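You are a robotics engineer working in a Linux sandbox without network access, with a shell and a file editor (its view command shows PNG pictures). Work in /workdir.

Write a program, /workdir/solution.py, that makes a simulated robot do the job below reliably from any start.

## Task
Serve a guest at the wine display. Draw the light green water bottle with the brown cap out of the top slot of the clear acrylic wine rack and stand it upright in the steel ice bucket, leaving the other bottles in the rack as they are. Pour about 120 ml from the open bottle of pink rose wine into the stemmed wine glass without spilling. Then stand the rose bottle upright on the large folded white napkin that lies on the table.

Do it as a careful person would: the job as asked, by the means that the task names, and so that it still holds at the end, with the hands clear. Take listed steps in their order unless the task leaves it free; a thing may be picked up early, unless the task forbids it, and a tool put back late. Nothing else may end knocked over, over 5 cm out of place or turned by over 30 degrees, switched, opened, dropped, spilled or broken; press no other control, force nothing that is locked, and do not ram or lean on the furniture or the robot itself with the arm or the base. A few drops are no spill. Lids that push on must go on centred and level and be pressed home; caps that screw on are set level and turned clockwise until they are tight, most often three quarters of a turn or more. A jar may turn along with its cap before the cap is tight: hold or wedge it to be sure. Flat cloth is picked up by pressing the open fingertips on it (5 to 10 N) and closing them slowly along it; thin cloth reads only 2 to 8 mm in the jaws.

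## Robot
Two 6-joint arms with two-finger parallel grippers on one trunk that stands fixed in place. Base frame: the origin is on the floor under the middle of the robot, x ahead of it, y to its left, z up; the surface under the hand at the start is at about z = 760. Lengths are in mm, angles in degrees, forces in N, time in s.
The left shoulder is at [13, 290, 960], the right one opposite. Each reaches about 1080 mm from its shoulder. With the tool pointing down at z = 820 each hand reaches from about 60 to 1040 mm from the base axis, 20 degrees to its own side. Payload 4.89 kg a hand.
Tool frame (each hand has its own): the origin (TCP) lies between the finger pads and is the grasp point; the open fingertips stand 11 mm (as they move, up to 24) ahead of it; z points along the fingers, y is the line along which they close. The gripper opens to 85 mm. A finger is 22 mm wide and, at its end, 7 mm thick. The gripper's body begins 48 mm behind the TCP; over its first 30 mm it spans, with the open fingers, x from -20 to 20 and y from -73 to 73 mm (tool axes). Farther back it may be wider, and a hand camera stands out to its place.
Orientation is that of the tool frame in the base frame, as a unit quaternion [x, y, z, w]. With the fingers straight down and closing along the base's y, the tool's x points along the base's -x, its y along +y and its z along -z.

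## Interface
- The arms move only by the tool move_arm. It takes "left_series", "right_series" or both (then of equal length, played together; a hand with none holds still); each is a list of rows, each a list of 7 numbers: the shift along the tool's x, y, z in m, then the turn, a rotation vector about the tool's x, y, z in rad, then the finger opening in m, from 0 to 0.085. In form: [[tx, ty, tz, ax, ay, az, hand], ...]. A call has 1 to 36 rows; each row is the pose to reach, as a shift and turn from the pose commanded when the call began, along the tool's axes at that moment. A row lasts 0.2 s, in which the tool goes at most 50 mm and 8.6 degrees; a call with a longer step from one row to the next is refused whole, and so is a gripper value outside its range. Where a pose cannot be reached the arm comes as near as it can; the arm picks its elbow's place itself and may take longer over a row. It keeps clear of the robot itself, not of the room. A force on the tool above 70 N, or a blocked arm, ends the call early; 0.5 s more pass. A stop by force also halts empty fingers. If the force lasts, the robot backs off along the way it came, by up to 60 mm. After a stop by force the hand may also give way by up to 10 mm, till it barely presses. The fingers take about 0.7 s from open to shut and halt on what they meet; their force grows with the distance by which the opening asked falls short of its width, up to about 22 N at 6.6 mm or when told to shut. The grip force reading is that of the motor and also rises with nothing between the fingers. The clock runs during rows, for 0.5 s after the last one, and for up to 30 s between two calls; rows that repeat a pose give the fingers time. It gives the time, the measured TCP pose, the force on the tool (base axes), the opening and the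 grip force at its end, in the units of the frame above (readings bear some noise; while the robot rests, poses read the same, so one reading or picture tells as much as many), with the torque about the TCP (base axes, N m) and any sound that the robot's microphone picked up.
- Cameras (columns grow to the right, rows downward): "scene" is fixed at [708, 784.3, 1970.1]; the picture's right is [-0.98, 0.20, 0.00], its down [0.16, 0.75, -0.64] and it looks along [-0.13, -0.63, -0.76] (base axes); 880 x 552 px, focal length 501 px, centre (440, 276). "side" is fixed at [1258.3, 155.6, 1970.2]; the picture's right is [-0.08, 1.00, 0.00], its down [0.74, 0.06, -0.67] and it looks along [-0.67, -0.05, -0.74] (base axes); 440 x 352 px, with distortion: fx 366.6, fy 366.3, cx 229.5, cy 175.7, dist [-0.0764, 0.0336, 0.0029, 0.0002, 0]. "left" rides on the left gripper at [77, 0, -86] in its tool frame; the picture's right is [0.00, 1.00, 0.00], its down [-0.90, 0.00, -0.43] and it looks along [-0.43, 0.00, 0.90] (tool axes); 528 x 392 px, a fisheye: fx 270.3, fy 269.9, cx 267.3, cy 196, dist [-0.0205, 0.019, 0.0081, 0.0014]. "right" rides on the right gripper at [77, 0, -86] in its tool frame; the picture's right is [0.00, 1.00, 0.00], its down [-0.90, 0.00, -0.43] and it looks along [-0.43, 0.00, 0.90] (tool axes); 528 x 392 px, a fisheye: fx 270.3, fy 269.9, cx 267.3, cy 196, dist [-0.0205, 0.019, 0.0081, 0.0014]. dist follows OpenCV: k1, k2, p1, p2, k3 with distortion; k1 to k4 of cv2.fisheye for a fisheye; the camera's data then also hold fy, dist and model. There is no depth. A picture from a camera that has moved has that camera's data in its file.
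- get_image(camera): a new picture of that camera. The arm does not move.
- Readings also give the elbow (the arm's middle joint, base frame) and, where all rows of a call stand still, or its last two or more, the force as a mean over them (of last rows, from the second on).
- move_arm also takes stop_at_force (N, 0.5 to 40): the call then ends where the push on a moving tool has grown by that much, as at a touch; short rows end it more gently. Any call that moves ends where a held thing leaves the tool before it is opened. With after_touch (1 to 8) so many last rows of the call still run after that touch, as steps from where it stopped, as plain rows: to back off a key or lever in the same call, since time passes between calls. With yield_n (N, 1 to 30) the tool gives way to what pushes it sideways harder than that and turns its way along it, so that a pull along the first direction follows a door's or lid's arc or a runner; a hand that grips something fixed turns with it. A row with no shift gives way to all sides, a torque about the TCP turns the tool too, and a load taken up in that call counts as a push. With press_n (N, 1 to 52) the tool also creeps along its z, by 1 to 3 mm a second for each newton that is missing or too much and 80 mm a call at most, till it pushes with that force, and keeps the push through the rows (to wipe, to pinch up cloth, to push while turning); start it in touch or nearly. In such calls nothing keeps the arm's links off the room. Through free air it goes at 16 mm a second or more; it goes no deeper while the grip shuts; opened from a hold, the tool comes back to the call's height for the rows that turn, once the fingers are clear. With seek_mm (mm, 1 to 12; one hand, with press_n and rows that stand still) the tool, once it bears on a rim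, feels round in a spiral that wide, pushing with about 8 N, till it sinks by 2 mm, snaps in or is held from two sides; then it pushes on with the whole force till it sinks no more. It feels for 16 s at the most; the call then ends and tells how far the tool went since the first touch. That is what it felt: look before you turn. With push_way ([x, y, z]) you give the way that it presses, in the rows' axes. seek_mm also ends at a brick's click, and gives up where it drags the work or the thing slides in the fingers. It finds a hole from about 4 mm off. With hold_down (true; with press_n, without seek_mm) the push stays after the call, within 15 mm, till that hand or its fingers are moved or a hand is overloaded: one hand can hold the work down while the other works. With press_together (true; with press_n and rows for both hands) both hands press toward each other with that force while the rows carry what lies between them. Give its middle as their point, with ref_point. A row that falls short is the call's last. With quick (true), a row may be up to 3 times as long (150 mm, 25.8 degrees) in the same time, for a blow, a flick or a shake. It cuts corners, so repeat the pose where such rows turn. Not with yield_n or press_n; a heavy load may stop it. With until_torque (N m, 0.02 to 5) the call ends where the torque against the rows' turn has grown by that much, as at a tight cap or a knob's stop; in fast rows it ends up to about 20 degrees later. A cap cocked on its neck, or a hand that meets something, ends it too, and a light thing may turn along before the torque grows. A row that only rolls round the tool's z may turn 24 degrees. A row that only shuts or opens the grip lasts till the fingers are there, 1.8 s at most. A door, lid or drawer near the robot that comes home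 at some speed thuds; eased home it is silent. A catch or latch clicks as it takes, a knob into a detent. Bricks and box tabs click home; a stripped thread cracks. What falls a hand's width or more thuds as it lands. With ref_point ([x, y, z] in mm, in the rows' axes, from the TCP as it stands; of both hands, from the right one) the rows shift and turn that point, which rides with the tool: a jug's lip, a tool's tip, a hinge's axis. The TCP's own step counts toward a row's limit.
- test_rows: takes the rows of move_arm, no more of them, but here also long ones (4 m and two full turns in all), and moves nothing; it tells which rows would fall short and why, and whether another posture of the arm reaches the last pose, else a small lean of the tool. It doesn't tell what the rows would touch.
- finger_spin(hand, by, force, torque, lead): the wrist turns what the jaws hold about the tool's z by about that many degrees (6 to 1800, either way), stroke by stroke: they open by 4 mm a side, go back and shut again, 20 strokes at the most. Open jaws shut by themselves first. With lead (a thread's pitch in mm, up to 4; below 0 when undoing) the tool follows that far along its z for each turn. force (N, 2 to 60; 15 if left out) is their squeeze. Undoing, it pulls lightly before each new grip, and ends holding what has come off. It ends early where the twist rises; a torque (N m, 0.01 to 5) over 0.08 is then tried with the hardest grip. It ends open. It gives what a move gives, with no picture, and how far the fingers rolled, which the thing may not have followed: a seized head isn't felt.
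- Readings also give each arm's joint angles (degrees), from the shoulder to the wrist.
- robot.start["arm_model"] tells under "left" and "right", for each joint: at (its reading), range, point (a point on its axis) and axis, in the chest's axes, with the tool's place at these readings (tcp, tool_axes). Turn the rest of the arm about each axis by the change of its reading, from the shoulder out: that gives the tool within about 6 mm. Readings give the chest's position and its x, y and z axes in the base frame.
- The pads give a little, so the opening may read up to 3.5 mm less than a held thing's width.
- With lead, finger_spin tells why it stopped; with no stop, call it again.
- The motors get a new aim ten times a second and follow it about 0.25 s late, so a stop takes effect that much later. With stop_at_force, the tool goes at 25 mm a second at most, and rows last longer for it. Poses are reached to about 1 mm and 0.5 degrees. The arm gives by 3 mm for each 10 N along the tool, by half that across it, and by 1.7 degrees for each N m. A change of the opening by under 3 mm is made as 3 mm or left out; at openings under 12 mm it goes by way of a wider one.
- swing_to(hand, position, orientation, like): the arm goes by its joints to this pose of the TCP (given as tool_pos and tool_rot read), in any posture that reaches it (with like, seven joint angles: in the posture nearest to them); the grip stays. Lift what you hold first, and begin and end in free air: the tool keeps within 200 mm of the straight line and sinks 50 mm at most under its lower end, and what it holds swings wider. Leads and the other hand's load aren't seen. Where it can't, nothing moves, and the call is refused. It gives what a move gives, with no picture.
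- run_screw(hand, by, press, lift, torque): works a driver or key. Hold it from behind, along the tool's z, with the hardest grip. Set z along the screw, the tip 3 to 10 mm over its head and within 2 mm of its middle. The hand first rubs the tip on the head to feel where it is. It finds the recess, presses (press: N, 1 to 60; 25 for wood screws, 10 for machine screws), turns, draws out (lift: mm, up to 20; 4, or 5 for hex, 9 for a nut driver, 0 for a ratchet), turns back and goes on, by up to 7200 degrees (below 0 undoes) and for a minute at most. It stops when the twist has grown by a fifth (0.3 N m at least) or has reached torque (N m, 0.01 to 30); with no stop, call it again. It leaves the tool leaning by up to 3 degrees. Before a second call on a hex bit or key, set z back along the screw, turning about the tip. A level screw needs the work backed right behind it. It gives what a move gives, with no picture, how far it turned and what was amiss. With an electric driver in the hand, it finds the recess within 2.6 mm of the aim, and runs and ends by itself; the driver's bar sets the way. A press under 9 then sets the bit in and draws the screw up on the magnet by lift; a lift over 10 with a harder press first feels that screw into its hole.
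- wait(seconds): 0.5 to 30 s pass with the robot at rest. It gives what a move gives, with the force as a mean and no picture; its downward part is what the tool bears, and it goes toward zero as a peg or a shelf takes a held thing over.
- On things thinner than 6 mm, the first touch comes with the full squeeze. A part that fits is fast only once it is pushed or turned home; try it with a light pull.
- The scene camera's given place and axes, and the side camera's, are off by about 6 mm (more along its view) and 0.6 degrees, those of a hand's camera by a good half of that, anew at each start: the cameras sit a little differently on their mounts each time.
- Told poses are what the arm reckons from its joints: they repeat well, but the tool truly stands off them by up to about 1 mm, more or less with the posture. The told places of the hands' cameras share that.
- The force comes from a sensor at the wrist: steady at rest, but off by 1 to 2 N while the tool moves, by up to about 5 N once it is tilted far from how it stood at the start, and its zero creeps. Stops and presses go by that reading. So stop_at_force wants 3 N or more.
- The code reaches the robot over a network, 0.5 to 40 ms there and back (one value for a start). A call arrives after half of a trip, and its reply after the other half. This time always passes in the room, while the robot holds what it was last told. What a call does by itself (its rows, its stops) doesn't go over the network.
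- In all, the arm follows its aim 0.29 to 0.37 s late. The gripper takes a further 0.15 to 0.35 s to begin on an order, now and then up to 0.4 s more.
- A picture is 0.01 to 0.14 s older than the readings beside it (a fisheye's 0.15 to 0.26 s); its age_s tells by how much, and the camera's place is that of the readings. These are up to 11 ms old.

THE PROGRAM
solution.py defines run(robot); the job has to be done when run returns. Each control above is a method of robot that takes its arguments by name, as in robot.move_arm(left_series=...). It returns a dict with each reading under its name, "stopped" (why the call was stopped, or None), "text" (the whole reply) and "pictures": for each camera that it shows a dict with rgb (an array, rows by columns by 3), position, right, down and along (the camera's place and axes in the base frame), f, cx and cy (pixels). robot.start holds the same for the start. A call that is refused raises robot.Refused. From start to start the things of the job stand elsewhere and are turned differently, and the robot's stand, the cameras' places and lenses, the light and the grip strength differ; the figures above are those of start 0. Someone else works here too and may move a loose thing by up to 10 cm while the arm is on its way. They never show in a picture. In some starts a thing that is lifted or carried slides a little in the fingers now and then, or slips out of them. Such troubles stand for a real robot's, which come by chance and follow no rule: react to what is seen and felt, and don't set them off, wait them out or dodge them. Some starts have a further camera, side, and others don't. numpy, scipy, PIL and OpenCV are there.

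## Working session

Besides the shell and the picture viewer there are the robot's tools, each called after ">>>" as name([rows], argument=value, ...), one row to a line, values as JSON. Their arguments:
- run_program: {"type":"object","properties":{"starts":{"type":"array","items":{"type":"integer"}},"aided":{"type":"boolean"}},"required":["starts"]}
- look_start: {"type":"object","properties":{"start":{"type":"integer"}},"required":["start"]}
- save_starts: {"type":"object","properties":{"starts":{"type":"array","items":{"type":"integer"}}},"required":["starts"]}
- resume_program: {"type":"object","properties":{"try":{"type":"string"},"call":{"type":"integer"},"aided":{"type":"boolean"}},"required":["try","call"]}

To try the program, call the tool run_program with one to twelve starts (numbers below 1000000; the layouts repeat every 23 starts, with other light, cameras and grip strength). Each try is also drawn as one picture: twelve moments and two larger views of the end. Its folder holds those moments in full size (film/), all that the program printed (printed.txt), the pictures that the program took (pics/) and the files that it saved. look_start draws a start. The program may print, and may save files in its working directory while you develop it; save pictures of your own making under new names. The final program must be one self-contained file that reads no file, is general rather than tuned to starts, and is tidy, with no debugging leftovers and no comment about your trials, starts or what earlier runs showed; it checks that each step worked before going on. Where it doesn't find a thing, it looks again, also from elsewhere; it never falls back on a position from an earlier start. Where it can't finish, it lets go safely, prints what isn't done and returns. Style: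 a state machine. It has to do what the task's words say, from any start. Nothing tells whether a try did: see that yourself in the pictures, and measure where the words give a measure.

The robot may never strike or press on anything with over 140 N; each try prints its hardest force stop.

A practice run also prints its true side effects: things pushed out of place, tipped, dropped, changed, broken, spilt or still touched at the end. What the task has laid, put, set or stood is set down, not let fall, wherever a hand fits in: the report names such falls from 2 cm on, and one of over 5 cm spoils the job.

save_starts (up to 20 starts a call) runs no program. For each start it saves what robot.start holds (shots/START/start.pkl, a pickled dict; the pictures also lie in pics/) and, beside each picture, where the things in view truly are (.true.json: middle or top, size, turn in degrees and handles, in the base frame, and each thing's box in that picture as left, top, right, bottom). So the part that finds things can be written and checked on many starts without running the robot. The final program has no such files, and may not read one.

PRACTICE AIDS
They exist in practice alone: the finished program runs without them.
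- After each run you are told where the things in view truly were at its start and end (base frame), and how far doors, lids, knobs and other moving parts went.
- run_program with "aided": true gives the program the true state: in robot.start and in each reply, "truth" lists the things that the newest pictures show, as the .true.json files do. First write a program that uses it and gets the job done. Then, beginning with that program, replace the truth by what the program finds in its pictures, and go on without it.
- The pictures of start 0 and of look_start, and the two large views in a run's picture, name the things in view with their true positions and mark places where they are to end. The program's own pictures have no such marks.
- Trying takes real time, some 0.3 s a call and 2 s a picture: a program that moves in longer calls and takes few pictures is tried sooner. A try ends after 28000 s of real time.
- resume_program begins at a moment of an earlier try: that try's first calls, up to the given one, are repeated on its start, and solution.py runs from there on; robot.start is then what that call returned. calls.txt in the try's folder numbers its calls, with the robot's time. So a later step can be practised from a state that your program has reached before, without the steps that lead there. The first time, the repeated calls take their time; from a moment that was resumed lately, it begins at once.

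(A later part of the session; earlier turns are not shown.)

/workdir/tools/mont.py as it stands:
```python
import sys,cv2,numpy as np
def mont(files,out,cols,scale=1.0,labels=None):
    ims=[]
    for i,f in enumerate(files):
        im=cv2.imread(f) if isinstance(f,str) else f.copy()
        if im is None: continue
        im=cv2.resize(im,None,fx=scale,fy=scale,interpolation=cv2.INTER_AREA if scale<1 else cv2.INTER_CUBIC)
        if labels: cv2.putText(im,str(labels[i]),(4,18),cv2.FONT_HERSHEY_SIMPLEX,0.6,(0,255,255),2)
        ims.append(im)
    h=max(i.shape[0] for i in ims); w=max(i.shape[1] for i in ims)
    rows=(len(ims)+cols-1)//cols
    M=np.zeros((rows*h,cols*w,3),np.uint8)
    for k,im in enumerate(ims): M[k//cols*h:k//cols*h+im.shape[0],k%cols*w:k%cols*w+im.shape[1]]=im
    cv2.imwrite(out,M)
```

```bash
cd /workdir; cat dev/p2_vision.py
```

```text
# ---------------------------------------------------------------- pictures

class View:
    """A picture of a hand's fisheye camera, with the hand's pose."""

    def __init__(self, picture, pose, camera_shift):
        self.picture, self.pose = picture, pose
        self.place = np.array(picture["position"]) + pose[1] @ camera_shift
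        self.axes = np.array([picture["right"], picture["down"], picture["along"]])
        red, green, blue = np.moveaxis(np.log(cv2.GaussianBlur(picture["rgb"].astype(np.float32), (0, 0), 0.6) + 12), 2, 0)
        self.light = (red + 2 * green + blue) / 4
        self.red = red - green - np.median(red - green)
        self.blue = blue - green - np.median(blue - green)

    def project(self, points):
        x, y, z = np.moveaxis((points - self.place) @ self.axes.T, -1, 0)
        off = np.hypot(x, y) + 1e-9
        angle = np.arctan2(off, z)
        spread = angle * np.polyval([*self.picture["dist"][::-1], 1], angle ** 2) / off
        return (self.picture["cx"] - 0.5 + self.picture["f"] * x * spread,
                self.picture["cy"] - 0.5 + self.picture["fy"] * y * spread)

    def sample(self, layer, points):
        """A layer's values where the points show; not a number outside the picture."""
        columns, rows = self.project(points)
        return ndimage.map_coordinates(layer, [rows, columns], order=1, cval=np.nan)

    def from_tool(self, points):
        return self.pose[0] + points @ self.pose[1].T

    def hide(self, balls):
        """Blanks the part of the picture that a load in the hand covers."""
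        ring = np.array([heading(angle) for angle in range(0, 360, 20)])
        points = self.from_tool(balls[:, None, :3] + (balls[:, None, 3:] + 3) * ring).reshape(-1, 3)
        cv2.fillConvexPoly(self.light, cv2.convexHull(np.column_stack(self.project(points)).astype(np.int32)), np.nan)
        return self


def climb(merit, start, steps, rounds=4):
    """The place and value of a maximum, by a search on ever finer grids."""
    best = np.array(start, float)
    for _ in range(rounds):
        trials = best + np.array(list(itertools.product(range(-3, 4), repeat=len(best)))) * steps
        values = merit(trials)
        best, steps = trials[np.argmax(values)], np.divide(steps, 3)
    return best, float(values.max())


def contrast(difference, scale):
    """Differences squeezed into -1..1, so that no single strong edge decides a match."""
    return np.nan_to_num(np.tanh(difference / scale))


def find_camera_shift(view):
    """How far a camera sits off its told place, from the light sides of the open pads, or None."""
    along = np.linspace(-24, 0, 13)
    edges = [(11, 44.1, z, 0, 1, 0) for z in along] + [(11, 49.4, z, 0, -1, 0) for z in along[:8]]
    edges += [(11, y, -26.5, 0, 0, 1.5) for y in np.linspace(45.3, 48.2, 5)]
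    edges = np.vstack([edges, np.multiply(edges, (1, -1, 1, 1, -1, 1))])

    def merit(shifts):
        places = edges[:, :3] - shifts[:, None]
        inner, outer = (view.sample(view.light, view.from_tool(places + side * edges[:, 3:])) for side in (0.8, -0.8))
        return contrast(inner - outer, 0.6).mean(1) - 0.0003 * (shifts ** 2).sum(1)

    seeds = grid(np.arange(-10, 11.0), np.arange(-8, 9.0), np.arange(-12, 13.0)).reshape(-1, 3)
    shift, match = climb(merit, seeds[np.argmax(merit(seeds))], (0.4, 0.4, 0.4), 2)
    return shift if match > 0.45 else None


class Map:
    """A level patch of the room, onto which pictures are spread to be searched."""

    def __init__(self, low, high, step):
        self.step = step
        self.places = grid(*(np.arange(a, b + step, step) for a, b in zip(low, high)))

    def spread(self, view, height):
        points = np.dstack([self.places, np.full(self.places.shape[:2], height)])
        return view.sample(view.light, points).astype(np.float32)

    def shifted(self, layer, offset):
        """The layer's values that far from each place."""
        move = np.array([[1, 0, offset[1] / self.step], [0, 1, offset[0] / self.step]])
        return cv2.warpAffine(layer, move, layer.shape[::-1], flags=cv2.INTER_LINEAR | cv2.WARP_INVERSE_MAP,
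                              borderValue=np.nan)

    def glass_ring(self, view, height, radius):
        """How well a thin dark ring shows round each place."""
        light = self.spread(view, height)
        gap = max(2.2, 1.8 * np.linalg.norm(at(self.places.mean((0, 1)), height) - view.place) / view.picture["f"])
        total = 0
        for angle in range(0, 360, 12):
            inner, line, outer = (self.shifted(light, heading(angle) * (radius + d)) for d in (-gap, 0, gap))
            total = total + contrast(np.maximum(np.minimum(inner, outer) - line, -0.02), 0.06)
        return total / 30

    def steel_rim(self, view):
        """How well the edges of the bucket's rolled rim run round each place."""
        slope = np.stack(np.gradient(self.spread(view, TABLE + BUCKET_HEIGHT - 5), self.step), -1)
        total = 0
        for angle in range(0, 360, 10):
            radial, tangent = (np.abs(slope @ heading(angle + a)[:2]) for a in (0, 90))
            edge = (contrast(radial, 0.03) - contrast(tangent, 0.03)).astype(np.float32)
            total = total + sum(np.nan_to_num(self.shifted(edge, heading(angle) * r)) for r in (72, 76, 80, 84))
        return total / (36 * 4) * 2

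    def white_square(self, view):
        """How well a square of the napkin's size, lighter than the table, shows round each place."""
        light, match = self.spread(view, TABLE + NAPKIN_HEIGHT), -1
        for angle in range(0, 90, 4):
            total = 0
            for out in (heading(angle + quarter) for quarter in range(0, 360, 90)):
                edge = contrast(self.shifted(light, -5 * out) - self.shifted(light, 5 * out), 0.12)
                total = total + sum(np.nan_to_num(self.shifted(edge, NAPKIN_SIDE * (out / 2 + t * np.cross(UP, out))))
                                    for t in np.linspace(-0.44, 0.44, 6))
            match = np.maximum(match, total / 24)
        return match


# How a thing is matched: the map's step and margin, the least match that counts, and how far from
# its last place a single view may be trusted to tell it from other things.
Looks = collections.namedtuple("Looks", "matcher step margin enough reach")
LOOKS = {
    "bucket": Looks(Map.steel_rim, 2.5, 90, 0.45, 120),
    "glass": Looks(lambda area, view: area.glass_ring(view, TABLE + GLASS_HEIGHT, GLASS_RIM), 1.5, 40, 0.22, 20),
    "rose": Looks(lambda area, view: area.glass_ring(view, TABLE + ROSE_HEIGHT, 12.2), 1.5, 20, 0.33, 25),
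    "tumbler": Looks(lambda area, view: area.glass_ring(view, TABLE + TUMBLER_HEIGHT, TUMBLER_RIM), 1.5, 48, 0.08, 20),
    "napkin": Looks(Map.white_square, 3.0, 125, 0.6, 120),
}


def find_anywhere(name, views, bucket=None):
    """Where on the table, outside the bucket, two of the views agree on a thing, or None."""
    matcher, step, margin, enough, _ = LOOKS[name]
    area = Map((170 - margin, -680 - margin), (780 + margin, 600 + margin), step)
    slack = -0.002 * (grid(*[np.arange(-4, 5) * step] * 2) ** 2).sum(-1)
    second, first = np.sort([ndimage.grey_dilation(matcher(area, view), structure=slack) for view in views], 0)[-2:]
    match = np.minimum((first + second) / 2, 2 * second)
    if bucket is not None and name != "bucket":
        match[np.linalg.norm(area.places - bucket, axis=-1) < BUCKET_RADIUS] = 0
    best = np.unravel_index(np.argmax(match), match.shape)
    log('anywhere',name,match[best],match[np.linalg.norm(area.places-area.places[best],axis=-1)>40].max(),area.places[best])
    return area.places[best] if match[best] > enough else None


def find_near(name, view, spot, share=1.0):
    """Where one view shows a thing, or such a share of it, near its last place, or None."""
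    matcher, step, margin, enough, reach = LOOKS[name]
    area = Map(spot - reach - margin, spot + reach + margin, step / 2)
    match = np.where(np.linalg.norm(area.places - spot, axis=-1) <= reach, matcher(area, view), -1)
    best = np.unravel_index(np.argmax(match), match.shape)
    log('near',name,match[best],area.places[best])
    return area.places[best] if match[best] > share * enough and apart(area.places[best], spot) < reach - 2 else None


def cap_match(views, tips, axis=AHEAD):
    """How well the outline of a dark brown cap shows for each of these places of its top."""
    total = 0
    for view in views:
        toward = unit(np.cross(axis, np.cross(view.place - tips.mean(0), axis)))
        spokes = np.array([turn(axis, angle) @ toward for angle in range(5, 360, 10)])
        rim = np.outer(np.where(spokes @ toward > 0, CAP_LENGTH, 2.0), axis)
        inner, outer = (tips[:, None] + rim + spokes * (CAP_RADIUS + d) for d in (-1.5, 1.5))
        total = total + contrast(view.sample(view.light, outer) - view.sample(view.light, inner), 0.4).mean(1)
        total = total + contrast(view.sample(view.red, inner) - view.sample(view.red, outer), 0.15).mean(1)
    return total / len(views)


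def spot_cap(view):
    """Roughly where the brown cap of the light green bottle is, seen from in front of the rack, or None."""
    tips = grid(np.arange(580, 860, 8.0), np.arange(-330, 200, 3.0), [RACK_SLOT]).reshape(-1, 3)
    face = tips[:, None] + [(0, 0, 0), (0, 10, 0), (0, -10, 0), (0, 0, 10), (0, 0, -10)]
    body = tips[:, None] + [(115, 0, 20), (115, 12, 14), (115, -12, 14)]
    brown = contrast(view.sample(view.red, face), 0.1) + contrast(np.median(view.light) - view.sample(view.light, face), 0.4)
    green = contrast(-view.sample(view.red + view.blue, body), 0.5)
    match = np.minimum(brown.mean(1) / 2, green.mean(1))
    log('spot',match.max(),match[np.abs(tips[:,1]-tips[np.argmax(match),1])>30].max(),tips[np.argmax(match)])
    return fit_cap([view], tips[np.argmax(match)], (8, 2, 0)) if match.max() > 0.5 else None


def fit_cap(views, guess, steps=(4, 2, 2), axis=AHEAD):
    """The middle of the cap's top by its outline in the views, or None."""
    tip, match = climb(lambda tips: cap_match(views, tips, axis), guess, steps, 3)
    log('cap',match,0,tip)
    return tip if match > 0.5 else None


# ---------------------------------------------------------------- the wine in the rose bottle

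STATIONS = np.arange(8.0, ROSE_HEIGHT, 1.0)


def girth(radius, stations):
    """The radius at these heights of a wall that has the given radius below the shoulder."""
    return np.sqrt(np.maximum(radius ** 2 - np.maximum(stations - ROSE_SHOULDER, 0) ** 2, ROSE_MOUTH ** 2))


def wine_volume(level, tilt=0.0):
    """The volume under a surface that lies so high above the middle of the tilted bottle's foot."""
    sine, cosine = max(1e-3, math.sin(math.radians(tilt))), math.cos(math.radians(tilt))
    bores = girth(ROSE_BORE, STATIONS)
    depth = np.clip((level - STATIONS * cosine) / (bores * sine), -1, 1)
    return float(np.sum(bores ** 2 * (np.arccos(-depth) + depth * np.sqrt(1 - depth ** 2)))) / 1000


def brim_tilt(volume):
    """The tilt at which so much wine reaches the lip."""
    def excess(tilt):
        lip = ROSE_HEIGHT * math.cos(math.radians(tilt)) - ROSE_MOUTH * math.sin(math.radians(tilt))
        return wine_volume(lip, tilt) - volume
    return optimize.brentq(excess, 30, 110)


def level_match(view, feet, levels):
    """How well the near edge of the wine's surface shows, for upright bottles with these feet and levels."""
    toward = unit((view.place - feet.mean(0)) * (1, 1, 0))
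    arc = np.array([turn(UP, angle) @ toward for angle in range(-44, 45, 4)])
    below, above = (view.sample(view.red, (feet + np.outer(z, UP))[:, None] + arc * girth(WINE_RADIUS, z)[:, None, None])
                    for z in (levels - 1, levels + 1))
    return contrast(below - above, 0.15).mean(1)


def read_upright_wine(view, foot):
    """The volume in the upright bottle, or None."""
    levels = np.arange(70, 218, 0.25)
    match = ndimage.gaussian_filter1d(level_match(view, foot[None], levels), 1.5)
    log('level',match.max(),levels[np.argmax(match)],wine_volume(levels[np.argmax(match)]))
    return wine_volume(levels[np.argmax(match)]) if match.max() > 0.3 else None


def find_rose_foot(view, foot):
    """The rose bottle's foot, by the wine's outline as seen from the side, or None."""
    depths = np.append(np.arange(2, 16, 1.0), np.arange(16, 90, 6.0))

    def outline(trials):
        feet, heights = foot + trials * (1, 1, 0), trials[:, 2:] - depths
        away = (feet - view.place)[:, None] * (1, 1, 0)
        far, radii = np.linalg.norm(away, axis=-1, keepdims=True), girth(WINE_OUTLINE, heights)[..., None]
        total = 0
        for side in (1, -1):
            out = (side * np.cross(UP, away) * np.sqrt(far ** 2 - radii ** 2) - away * radii) / far ** 2
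            inner, outer = (view.sample(view.red, feet[:, None] + heights[..., None] * UP + out * (radii + d)) for d in (-1.5, 1.5))
            total = total + contrast(inner - outer, 0.25).mean(1) / 2
        return total + 0.5 * level_match(view, feet, trials[:, 2]) - 0.0015 * (trials[:, :2] ** 2).sum(1)

    seeds = grid(np.arange(-9, 10, 1.5), np.arange(-9, 10, 1.5), np.arange(100, 216, 1.0)).reshape(-1, 3)
    best, match = climb(outline, seeds[np.argmax(outline(seeds))], (0.6, 0.6, 0.4), 2)
    log('foot',match,best)
    return foot + best * (1, 1, 0) if match > 0.33 else None


def find_held_foot(view, last):
    """How far the held rose bottle's foot is from the jaws, by the outline of its shoulder, or None."""
    feet = np.arange(ROSE_GRIP - 7, ROSE_GRIP + 75, 0.5)
    radii, angles = ROSE_RADIUS + np.arange(-2.5, 5, 0.5)[:, None, None], np.radians(np.arange(30, 75, 0.75))
    match = []
    for foot in feet:
        centre = view.from_tool((ROSE_SHOULDER - foot) * AHEAD)
        up, side, sight = frame(view.place - centre, view.pose[1][:, 0]).T
        lean = radii / np.linalg.norm(view.place - centre)
        spokes = np.array([[np.outer(np.cos(angles), up) + np.outer(way * np.sin(angles), side)] for way in (1, -1)])
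        light = view.sample(view.light, centre + radii * (lean * sight + np.sqrt(1 - lean ** 2) * spokes))
        across, along = np.abs(np.gradient(light, axis=(1, 2)))
        edges = contrast(np.maximum(across - 4 * along, 0), 0.008).mean((0, 2))
        match.append(edges[:5].mean() - edges[-5:].mean() / 2)      # edges along the wall, but none outside it
    match = ndimage.gaussian_filter1d(match, 2) - 0.002 * np.abs(feet - last)
    log('held',match.max(),feet[np.argmax(match)])
    return float(feet[np.argmax(match)]) if match.max() > 0.12 else None


def read_tilted_wine(view, foot, enough):
    """The volume in the held and tilted bottle by the wine's line on its near wall, or None."""
    up = view.pose[1].T @ UP
    tilt = slant(view.pose)
    stations = np.arange(foot + 8, 212, 1.0)
    radii = girth(WINE_RADIUS, stations)
    levels = ROSE_SHOULDER * up[0] + np.arange(-40, 30, 0.1)

    def redness(rise):
        aside = (levels[:, None] + rise - stations * up[0]) / up[1]
        aside[np.abs(aside) > 0.8 * radii] = np.nan
        wall = np.stack([stations - foot + 0 * aside, aside, -np.sqrt(radii ** 2 - aside ** 2)], -1)
        return view.sample(view.red, view.from_tool(wall))

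    match = ndimage.gaussian_filter1d(contrast(redness(-0.8) - redness(0.8), 0.15).sum(1), 3)
    log('tilt',match.max(),tilt,wine_volume(levels[np.argmax(match)], tilt))
    return wine_volume(levels[np.argmax(match)], tilt) if match.max() > enough else None


def agreed(volumes):
    """The mean of the largest group of readings that agree, or None. False lines lie low in the wine."""
    volumes = sorted((volume for volume in volumes if volume), reverse=True)
    group = max(([v for v in volumes if abs(v - volume) < 15] for volume in volumes), key=len, default=[])
    return float(np.mean(group)) if len(group) > 1 else None


def shows_wine(view, glass):
    """Whether the bowl of the glass looks pink."""
    bowl = at(glass, TABLE + 122) + grid(*[np.arange(-12, 13, 4.0)] * 2, [0.0]).reshape(-1, 3)
    log('pink',np.nanmedian(view.sample(view.red, bowl)))
    return np.nanmedian(view.sample(view.red, bowl)) > 0.06
```

```bash
cd /workdir; cat dev/p3_plan.py dev/p4_rig.py dev/p9_debug.py; cat tools/ed.py tools/data.py tools/sumry.sh tools/lg.sh
```

```text
# ---------------------------------------------------------------- plans

STANDOFF = 62.0             # the open fingertips are clear of the rose bottle this far back
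ENOUGH_ROOM = 45.0
LEAST_ROOM = 6.0
POUR_FROM = 64.0            # beyond this tilt the bottle turns about its lip


def other(hand):
    return "left" if hand == "right" else "right"


def comfort(path):
    """A small bonus for postures far from a folded elbow and from the singular wrist."""
    return (-0.5 * max(0.0, path[:, 2].max() - 145) - 0.4 * max(0.0, 25 - np.abs(path[:, 4]).min())
            - 0.3 * max(0.0, np.abs(path[:, 4]).max() - 140))


def side_poses(spot, angle, foot=TABLE):
    """Poses for a side grip on the rose bottle: above the standoff, standoff, grip, lifted."""
    axes = frame(heading(angle), UP)
    grip = at(spot, foot + ROSE_GRIP)
    back = grip - STANDOFF * axes[:, 2]
    return [(at(back, CARRY_HEIGHT), axes), (back, axes), (grip, axes), (at(spot, CARRY_HEIGHT), axes)]


def plan_side_grip(space, hand, spot, prefer=None):
    """The best (merit, heading) from which a hand takes or leaves the rose bottle at a spot."""
    options = []
    for angle in range(-180, 180, 5):
        above, back, grip, lifted = side_poses(spot, angle)
        path = postures(hand, [above] + between(above, back, 6) + [grip] + between(grip, lifted, 6), 90)
        if path is None:
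            continue
        room = space.clearance(hand, path)
        if room >= LEAST_ROOM:
            detour = 0 if prefer is None else abs((angle - prefer + 180) % 360 - 180)
            options.append((min(room, ENOUGH_ROOM) + comfort(path) - 0.05 * detour, angle))
    return max(options, default=None)


class Pour:
    """The rose bottle's way from upright to pouring, by a roll of the wrist."""

    def __init__(self, glass, angle, way):
        self.glass, self.angle, self.way = np.array(glass), angle, way
        self.upright = frame(heading(angle), UP)
        self.toward = way * np.cross(heading(angle), UP)

    def lip(self, tilt):
        return at(self.glass, TABLE + GLASS_HEIGHT + 19 + 0.45 * max(0.0, 85 - tilt)) - 5 * self.toward

    def pose(self, tilt, foot=ROSE_GRIP):
        """The hand's pose at a tilt, with the bottle's foot so far from the jaws."""
        axes = turn(heading(self.angle), self.way * tilt) @ self.upright
        if tilt < POUR_FROM:
            place = self.pose(POUR_FROM, foot)[0]
            return at(place, place[2] + (CARRY_HEIGHT - place[2]) * (1 - tilt / POUR_FROM)), axes
        lip = (ROSE_HEIGHT - foot) * AHEAD + ROSE_NECK * (self.upright.T @ self.toward)
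        return self.lip(tilt) - axes @ lip, axes

    def path(self, hand, foot):
        return postures(hand, [self.pose(tilt, foot) for tilt in (0, 16, 32, 44, 54, POUR_FROM, 80, 96)], 90)


def plan_pour(space, hand, glass, foot=ROSE_GRIP, prefer=None, shun=()):
    """The best (merit, Pour) into the glass, unlike the pours to shun, or None."""
    options = []
    for angle, way in itertools.product(range(-180, 180, 6), (1, -1)):
        pour = Pour(glass, angle, way)
        path = None if any(pour.toward @ tried.toward > 0.9 for tried in shun) else pour.path(hand, foot)
        if path is None or not (np.all(path[:, 4] > 10) or np.all(path[:, 4] < -10)):
            continue
        room = space.clearance(hand, path, rose_balls(foot))
        if room >= LEAST_ROOM:
            detour = 0 if prefer is None else abs((angle - prefer + 180) % 360 - 180)
            options.append((min(room, ENOUGH_ROOM) + comfort(path) - 0.03 * detour, pour))
    return max(options, key=lambda option: option[0], default=None)


def plan_watch(space, hand, target, taken=()):
    """Postures, the best first, in which a hand's camera looks down on a target, away from places already taken."""
    options = []
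    for bearing, elevation, distance, spin in itertools.product(
            range(0, 360, 20), (84, 70, 57, 45), (330, 410, 510, 640), (0, -50, 50)):
        back = math.cos(math.radians(elevation)) * heading(bearing) + math.sin(math.radians(elevation)) * UP
        camera, level = target + distance * back, turn(UP, spin) @ DOWN
        middle = level @ turn(LEFT, -13) @ UP
        axes = turn(np.cross(back, middle), math.degrees(math.acos(-middle @ back))) @ level
        joints = posture(hand, (camera - axes @ CAMERA_PLACE, axes), 0)
        if joints is None or any(np.linalg.norm(camera - place) < 130 for place in taken):
            continue
        sight = space.distance(target + np.outer(np.arange(110, distance - 60, 30), back)).min()
        room = space.clearance(hand, joints) if sight > 15 else 0
        if room > 25:
            merit = min(room, 60) + min(sight, 60) - 0.12 * distance + 0.4 * elevation - 0.05 * abs(spin)
            options.append((merit + comfort(joints[None]), joints))
    return [joints for _, joints in sorted(options, key=lambda option: -option[0])]


def plan_swing(space, hand, start, goal, load=NO_BALLS):
    """Postures to pass through from start to goal, or None. A load keeps its attitude on the way."""
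    need = min(30.0, 0.8 * space.clearance(hand, np.array([start, goal]), load))

    def free(route):
        return all(space.swing_clearance(hand, a, b, load) >= need for a, b in zip([start] + route, route))

    def shifted(joints, shift):
        place, axes = forward(hand, joints)
        return posture(hand, (place + shift, axes), wrist_slope(joints))

    if free([goal]):
        return [goal]
    random = np.random.default_rng(0)
    for attempt in range(600):
        spread = min(1.0, 0.2 + attempt / 150)
        shifts = random.uniform((-250, -200, 0), (100, 200, 400), (2, 3)) * spread
        ends = [start, goal] if attempt % 2 else [start + (goal - start) * random.uniform(0, 1)]
        route = [shifted(joints, shift) for joints, shift in zip(ends, shifts)]
        if all(joints is not None for joints in route) and free(route + [goal]):
            return route + [goal]
    return None


# ---------------------------------------------------------------- the robot

OPEN, SHUT = 85.0, 0.0
SWING_PIECE = 50.0          # longer swings are split, so that they keep to the planned way


class Rig:
    """The robot's controls in the base frame, with the poses last commanded."""

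    def __init__(self, robot):
        self.robot = robot
        self.reading = robot.start
        self.aim = {hand: self.pose(hand) for hand in HANDS}
        self.opening = {hand: OPEN for hand in HANDS}
        self.load = {hand: NO_BALLS for hand in HANDS}
        self.camera_shift = {hand: np.zeros(3) for hand in HANDS}

    def pose(self, hand):
        return (np.array(self.reading[hand + "_tool_pos"], float),
                Rotation.from_quat(self.reading[hand + "_tool_rot"]).as_matrix())

    def joints(self, hand):
        return np.delete(np.array(self.reading[hand + "_joint angles"], float), 2)

    def width(self, hand):
        return self.reading[hand + "_gripper_width"]

    def wait(self, seconds):
        self.reading = self.robot.wait(seconds=seconds)

    def look(self, hand):
        picture = self.robot.get_image(camera=hand)["pictures"][hand]
        view = View(picture, self.pose(hand), self.camera_shift[hand])
        return view.hide(self.load[hand]) if self.load[hand] is BY_NECK.balls else view

    def follow(self, hand, poses, **options):
        """Runs through poses, one row each. Returns why the arm stopped early, or None."""
        for first in range(0, len(poses), 36):
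            place, axes = self.aim[hand]
            part = poses[first:first + 36]
            rows = [[*(axes.T @ (p - place) / 1000).tolist(), *Rotation.from_matrix(axes.T @ r).as_rotvec().tolist(),
                     self.opening[hand] / 1000] for p, r in part]
            self.reading = self.robot.move_arm(**{hand + "_series": rows}, **options)
            self.aim[hand] = part[-1]
            if self.reading["stopped"] or "out of reach" in self.reading["text"]:
                self.aim[hand] = self.pose(hand)
                return self.reading["stopped"] or "out of reach"
        return None

    def slide(self, hand, place, axes=None, step=30.0, **options):
        """A straight move. Returns why the arm stopped early, or None."""
        start = self.aim[hand]
        end = (np.asarray(place, float), start[1] if axes is None else axes)
        angle = math.degrees(Rotation.from_matrix(end[1] @ start[1].T).magnitude())
        count = max(1, math.ceil(np.linalg.norm(end[0] - start[0]) / step), math.ceil(angle / 7))
        return self.follow(hand, between(start, end, count), **options)

    def move(self, hand, place, axes=None, step=30.0):
        """A straight move that has to arrive."""
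        stopped = self.slide(hand, place, axes, step)
        if stopped:
            raise Trouble(f"the {hand} arm was stopped: {stopped}")

    def grip(self, hand, opening):
        self.opening[hand] = opening
        self.follow(hand, [self.aim[hand]] * 2)

    def swing(self, hand, route):
        for joints in route:
            self.swing_straight(hand, joints)

    def swing_straight(self, hand, goal):
        """A move straight in joint space, in short pieces where the wrist nears its singular line."""
        joints, piece = self.joints(hand), SWING_PIECE
        while np.abs(goal - joints).max() > 1e-6:
            step = (goal - joints) / math.ceil(np.abs(goal - joints).max() / piece)
            if piece > 25 and np.abs(np.linspace(joints[4], joints[4] + step[4], 9)).min() < 20:
                piece = 25.0
                continue
            place, axes = forward(hand, joints + step)
            try:
                self.reading = self.robot.swing_to(
                    hand=hand, position=place.tolist(), like=np.insert(joints + step, 2, 0).tolist(),
                    orientation=Rotation.from_matrix(axes).as_quat().tolist())
            except self.robot.Refused as refusal:
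                log('refused',refusal,joints,step)
                if piece < 5:
                    raise Trouble(f"the {hand} arm cannot swing on: {refusal}")
                piece /= 2
                continue
            self.aim[hand], joints, piece = (place, axes), joints + step, SWING_PIECE
            if np.abs(self.joints(hand)-joints).max()>6: log('off',joints,self.joints(hand))
            if self.reading["stopped"] or np.linalg.norm(self.pose(hand)[0] - place) > 15:
                self.aim[hand] = self.pose(hand)
                raise Trouble(f"the {hand} arm did not finish a swing: {self.reading['stopped']}")

    def feel_down(self, hand, expected):
        """Lowers a held thing till two touches agree. Returns whether it stands with the hand near the expected height."""
        place = self.aim[hand][0]
        self.slide(hand, at(place, expected + 14), step=10, stop_at_force=6)
        for _ in range(4):
            height = self.aim[hand][0][2]
            if not self.slide(hand, at(place, expected - 14), step=1, stop_at_force=6):
                return False
            log('touch',self.aim[hand][0][2]-expected,self.reading[hand+'_force'])
            if height - self.aim[hand][0][2] < 5:
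                return height < expected + 45
        return False


import time as _time
np.set_printoptions(precision=2,suppress=True,linewidth=250)
_T0=_time.time()
def log(*a):
    with open('log.txt','a') as f: f.write(' '.join('%.2f'%x if isinstance(x,(float,np.floating)) else str(x) for x in a)+'\n')
_run=run
class _Spy:
    def __init__(s,r): s.r=r; s.start=r.start; s.Refused=r.Refused; s.T={}; s.n=0; s.rel=None; s.last=r.start; s.note(r.start)
    def note(s,r):
        for t in r.get('truth') or []:
            c=t.get('centre') or t.get('top'); n=t['name']
            if n in ('mineral water bottle','rose wine bottle','wine bucket','wine glass','folded napkin'):
                held=[h for h in HANDS if 'bottle' in n and 20<s.last[h+'_gripper_width']<80 and np.linalg.norm(np.subtract(c,s.last[h+'_tool_pos']))<150]
                if held:
                    h=held[-1]; R=Rotation.from_quat(s.last[h+'_tool_rot']).as_matrix(); rel=R.T@np.subtract(c,s.last[h+'_tool_pos'])
                    if s.rel is None or np.abs(s.rel-rel).max()>2.5: log('  HELD',n,h,rel,'tilt',t.get('tilt'),s.n,s.last['clock']); s.rel=rel
                elif n not in s.T or np.abs(np.subtract(s.T[n],c)).max()>2.5: log('  truth' if n not in s.T or 'bottle' in n else '  MOVED',n,c,s.n,s.last['clock'],[np.round(s.last[h+'_tool_pos']) for h in HANDS] if n in s.T else '')
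                s.T[n]=c
    def __getattr__(s,k):
        def f(**a):
            r=getattr(s.r,k)(**a); s.n+=1; s.last=r if 'left_tool_pos' in r else s.last; s.note(r)
            if k=='get_image':
                import pickle; h=a['camera']; log('  pic',s.n,h)
                if h in HANDS: pickle.dump((r['pictures'][h],(np.array(s.last[h+'_tool_pos']),Rotation.from_quat(s.last[h+'_tool_rot']).as_matrix()),dict(s.T)),open('p%03d.pkl'%s.n,'wb'))
            if r.get('stopped'): log('  stopped',s.n,r['stopped'])
            x=[l for l in r.get('text','').split('\n') if l and not l.startswith(('left_','right_','clock','chest','truth'))]
            if x and k!='get_image': log('  text',s.n,x)
            return r
        return f
def run(robot):
    _run(_Spy(robot)); log('wall',_time.time()-_T0)
def sub(f,a,b,n=1):
    s=open(f).read(); assert s.count(a)>=1,(f,a); open(f,'w').write(s.replace(a,b) if n==0 else s.replace(a,b,n))
def span(f,a,b,new):
    s=open(f).read(); i=s.index(a); j=s.index(b,i); open(f,'w').write(s[:i]+new+s[j:])
P1,P2,P3,P4,P5,P9=['/workdir/dev/'+n+'.py' for n in 'p1_base p2_vision p3_plan p4_rig p5_job p9_debug'.split()]
import sys,pickle,time; sys.path.insert(0,'/workdir/tools')
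from truth import truth
from mont import mont
for f in ('p1_base','p2_vision','p3_plan'): exec(open(f'/workdir/dev/{f}.py').read())
DEBUG=[]
def log(*a): DEBUG.append(a)
np.set_printoptions(precision=1,suppress=True,linewidth=200)
RUN8=(0,1,2,3,4,5,7,8,9,11); STARTS=[s for s in range(40) if s!=21]
def shots(s): return pickle.load(open(f'/workdir/runs/008_start{s}/shots.pkl','rb'))
def start(s):
    st=pickle.load(open(f'/workdir/shots/{s}/start.pkl','rb'))
    T={n:np.array(t.get('centre') or t.get('top')) for n,t in truth(s).items() if t.get('centre') or t.get('top')}
    return {h:(st['pictures'][h],(np.array(st[h+'_tool_pos']),Rotation.from_quat(st[h+'_tool_rot']).as_matrix()),T) for h in HANDS}
def V(sh,shift=np.zeros(3)): return View(sh[0],sh[1],shift)
import re,glob
def shift_of(run,hand):
    l=[x for x in open(f'/workdir/runs/{run}/log.txt') if x.startswith('shift '+hand)]
    return np.array([float(v) for v in l[-1].split('[')[1].split(']')[0].split()])
def PV(run,n):
    sh=pickle.load(open(f'/workdir/runs/{run}/p{n:03d}.pkl','rb'))
    hand=[x.split()[2] for x in open(f'/workdir/runs/{run}/log.txt') if x.startswith(f'  pic {n} ')][0]
    v=View(sh[0],sh[1],shift_of(run,hand)); v.T=sh[2]; v.hand=hand; v.n=n; v.run=run; return v
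def pics(run):
    out=[];st=None
    for x in open(f'/workdir/runs/{run}/log.txt'):
        if x.startswith('STATE'): st=x.split()[1]
        if x.startswith('  pic'): out.append((st,int(x.split()[1]),x.split()[2]))
    return out
#!/bin/bash
# one line a run: volumes and troubles
for d in /workdir/runs/$1_start*; do echo "$(basename $d) $(grep -E '^(V0|final|POURED|pink|AFTER)' $d/log.txt | sed -E 's/([0-9]{2}\.[0-9])[0-9]/\1/g' | tr -s ' ' | tr '\n' ' ') slides $(grep -c 'HELD rose' $d/log.txt) $(grep -cE 'TROUBLE' $d/log.txt) $(grep -E 'MOVED|refused|^off|out of reach' $d/log.txt | cut -c1-100 | tr '\n' ' ')"; done
#!/bin/bash
# show a run's log without the noise
grep -v "allow a turn about the tool's z of: [^\"]*\"\]$" /workdir/runs/$1/log.txt | sed -e "s/\"[a-z]* joints allow a turn[^\"]*\", //g" | grep -v "${2:-^  pic}" | cut -c1-${3:-190}
```

```bash
cd /workdir; tools/lg.sh 017_start214 '^zzzz' 220 | sed -n '/STATE reach_rose/,$p' | head -150
```

```text
STATE reach_rose 111.60
choose (45.0, 'right', 150)
  pic 72 right
near rose 0.86 [281.25 -23.5 ]
STATE grip_rose 122.20
  pic 75 right
foot 0.93 [  0.1    0.6  174.47]
  pic 78 right
level 0.89 174.50 588.78
level 0.72 174.50 588.78
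  HELD rose wine bottle right [23.1   0.44  2.45] tilt 0 79 139.70
take right 75.10 29.90
STATE lift_rose 139.70
  pic 81 right
held 0.51 125.50
  HELD rose wine bottle right [-117.3    -3.21   10.1 ] tilt 2 82 142.90
  stopped 82 stopped in row 5 (right hand): the held thing left the tool; the commanded pose is now the measured one
  text 82 ['stopped in row 5 (right hand): the held thing left the tool; the commanded pose is now the measured one']
TROUBLE lift_rose the right arm was stopped: stopped in row 5 (right hand): the held thing left the tool; the commanded pose is now the measured one 142.90
STATE recover 142.90
  HELD rose wine bottle right [-117.     -0.52    9.65] tilt 1 84 145.80
STATE carry_to_glass 145.80
pour plan 45.00 150 1
  HELD rose wine bottle right [-119.63    0.96   11.96] tilt 1 86 148.30
watch 144
  pic 89 left
near glass 0.60 [578.5  -33.75]
  pic 90 right
held 0.06 135.00
STATE pour 152.40
  HELD rose wine bottle right [-123.51   20.83   11.53] tilt 40 92 157.40
  pic 94 right
held 0.09 125.50
tilt 4.39 49.18 604.93
  pic 95 left
near glass 0.62 [576.25 -32.25]
  pic 98 right
held 0.10 118.00
tilt 4.63 65.93 593.17
V0 588.78 [588.78 588.78    nan    nan]
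  HELD rose wine bottle right [-119.4    51.12   11.1 ] tilt 57 99 164.50
  pic 100 right
held 0.18 121.50
creep -0.20 -0.36
creep -0.10 -0.36
  HELD rose wine bottle right [-112.32   80.68    9.89] tilt 46 106 174.90
creep 0.00 -1.24
creep 0.10 -1.06
creep 0.20 -1.06
creep 0.30 -0.83
creep 0.40 -0.94
creep 0.50 -0.80
creep 0.60 -0.87
final 85.18 84.31
  pic 114 left
  HELD rose wine bottle right [-145.43   20.15   10.36] tilt 60 115 190.20
  MOVED folded napkin [361.0, -270.0, 763.0] 115 190.20 [array([ 586.,   54., 1184.]), array([ 493., -182.,  942.])]
  pic 117 right
held 0.20 123.00
tilt 6.59 68.12 570.51
POURED None
  HELD rose wine bottle right [-147.78    7.26    9.99] tilt 46 118 193.90
  pic 119 left
pink 0.00
TROUBLE pour the wine is not to be seen in the glass 193.90
STATE recover 193.90
  truth rose wine bottle [477.0, -194.0, 909.0] 121 197.80 [array([ 587.,   54., 1225.]), array([ 495., -179., 1098.])]
  stopped 121 stopped in row 7 (right hand): the held thing left the tool; the commanded pose is now the measured one
  text 121 ['stopped in row 7 (right hand): the held thing left the tool; the commanded pose is now the measured one']
TROUBLE recover the bottle was stopped while tilting: stopped in row 7 (right hand): the held thing left the tool; the commanded pose is now the measured one 197.80
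STATE recover 197.80
STATE survey 202.00
  pic 128 left
shift left [-3.73  2.6   7.13]
  pic 129 right
shift right [ 1.13  2.27 -3.13]
anywhere bucket 0.93 0.32 [355. 280.]
anywhere glass 0.49 0.05 [575.5 -33. ]
anywhere rose 0.72 0.14 [ 478.5 -196. ]
anywhere tumbler 0.08 0.05 [716.  188.5]
anywhere napkin 0.91 0.47 [ 360. -271.]
STATE reach_rose 206.70
choose (45.0, 'right', 155)
  pic 134 right
near rose 0.16 [ 470.25 -201.25]
TROUBLE reach_rose the rose bottle is not where it was 217.30
STATE recover 217.30
STATE survey 219.60
  pic 140 left
shift left [-3.87  2.6   7.27]
  pic 141 right
shift right [ 1.13  2.4  -3.13]
anywhere bucket 0.93 0.33 [357.5 280. ]
anywhere glass 0.54 0.06 [575.5 -33. ]
anywhere rose 0.76 0.13 [ 478.5 -196. ]
anywhere tumbler 0.05 0.05 [144.5 422.5]
anywhere napkin 0.92 0.45 [ 360. -271.]
STATE reach_rose 223.80
choose (45.0, 'right', 155)
  pic 146 right
near rose 0.16 [ 471.75 -201.25]
TROUBLE reach_rose the rose bottle is not where it was 235.20
STATE recover 235.20
STATE survey 237.50
  pic 152 left
shift left [-3.73  2.47  7.33]
  pic 153 right
shift right [ 1.    2.6  -3.13]
anywhere bucket 0.93 0.32 [355.  277.5]
anywhere glass 0.47 0.06 [575.5 -33. ]
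anywhere rose 0.75 0.12 [ 478.5 -196. ]
anywhere tumbler 0.05 0.04 [144.5 179.5]
anywhere napkin 0.92 0.46 [ 360. -271.]
STATE reach_rose 241.80
choose (45.0, 'right', 155)
  pic 158 right
near rose 0.11 [ 486.75 -174.25]
TROUBLE reach_rose the rose bottle is not where it was 252.30
STATE recover 252.30
STATE survey 254.60
  pic 164 left
shift left [-3.87  2.4   7.13]
  pic 165 right
shift right [ 1.4   2.13 -3.27]
anywhere bucket 0.97 0.32 [357.5 280. ]
anywhere glass 0.52 0.07 [575.5 -33. ]
anywhere rose 0.73 0.15 [ 478.5 -196. ]
anywhere tumbler 0.06 0.04 [144.5 421. ]
anywhere napkin 0.92 0.48 [ 360. -271.]
STATE reach_rose 258.80
choose (45.0, 'right', 155)
  pic 170 right
near rose 0.15 [ 486.   -174.25]
TROUBLE reach_rose the rose bottle is not where it was 270.20
STATE recover 270.20
STATE survey 272.50
  pic 176 left
shift left [-3.87  2.6   7.4 ]
  pic 177 right
shift right [ 1.4   2.4  -3.27]
anywhere bucket 0.95 0.32 [357.5 280. ]
anywhere glass 0.53 0.04 [575.5 -33. ]
anywhere rose 0.79 0.13 [ 478.5 -196. ]
anywhere tumbler 0.05 0.05 [144.5 422.5]
anywhere napkin 0.92 0.46 [ 360. -271.]
STATE reach_rose 276.50
choose (45.0, 'right', 155)
  pic 182 right
near rose 0.16 [ 486.   -174.25]
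TROUBLE reach_rose the rose bottle is not where it was 287.70
```

```bash
cd /workdir; cat tools/pk.py; python3 tools/pk.py 017_start214 2 1.4 72 134 146 158
```

```text
# montage of saved pictures: pk.py run cols scale n1 n2 ...
import sys,pickle; sys.path.insert(0,'/workdir/tools')
from mont import mont
r,cols,scale=sys.argv[1],int(sys.argv[2]),float(sys.argv[3])
mont([pickle.load(open(f'/workdir/runs/{r}/p{int(n):03d}.pkl','rb'))[0]['rgb'][...,::-1] for n in sys.argv[4:]],'/workdir/v/a.png',cols,scale,sys.argv[4:])
```

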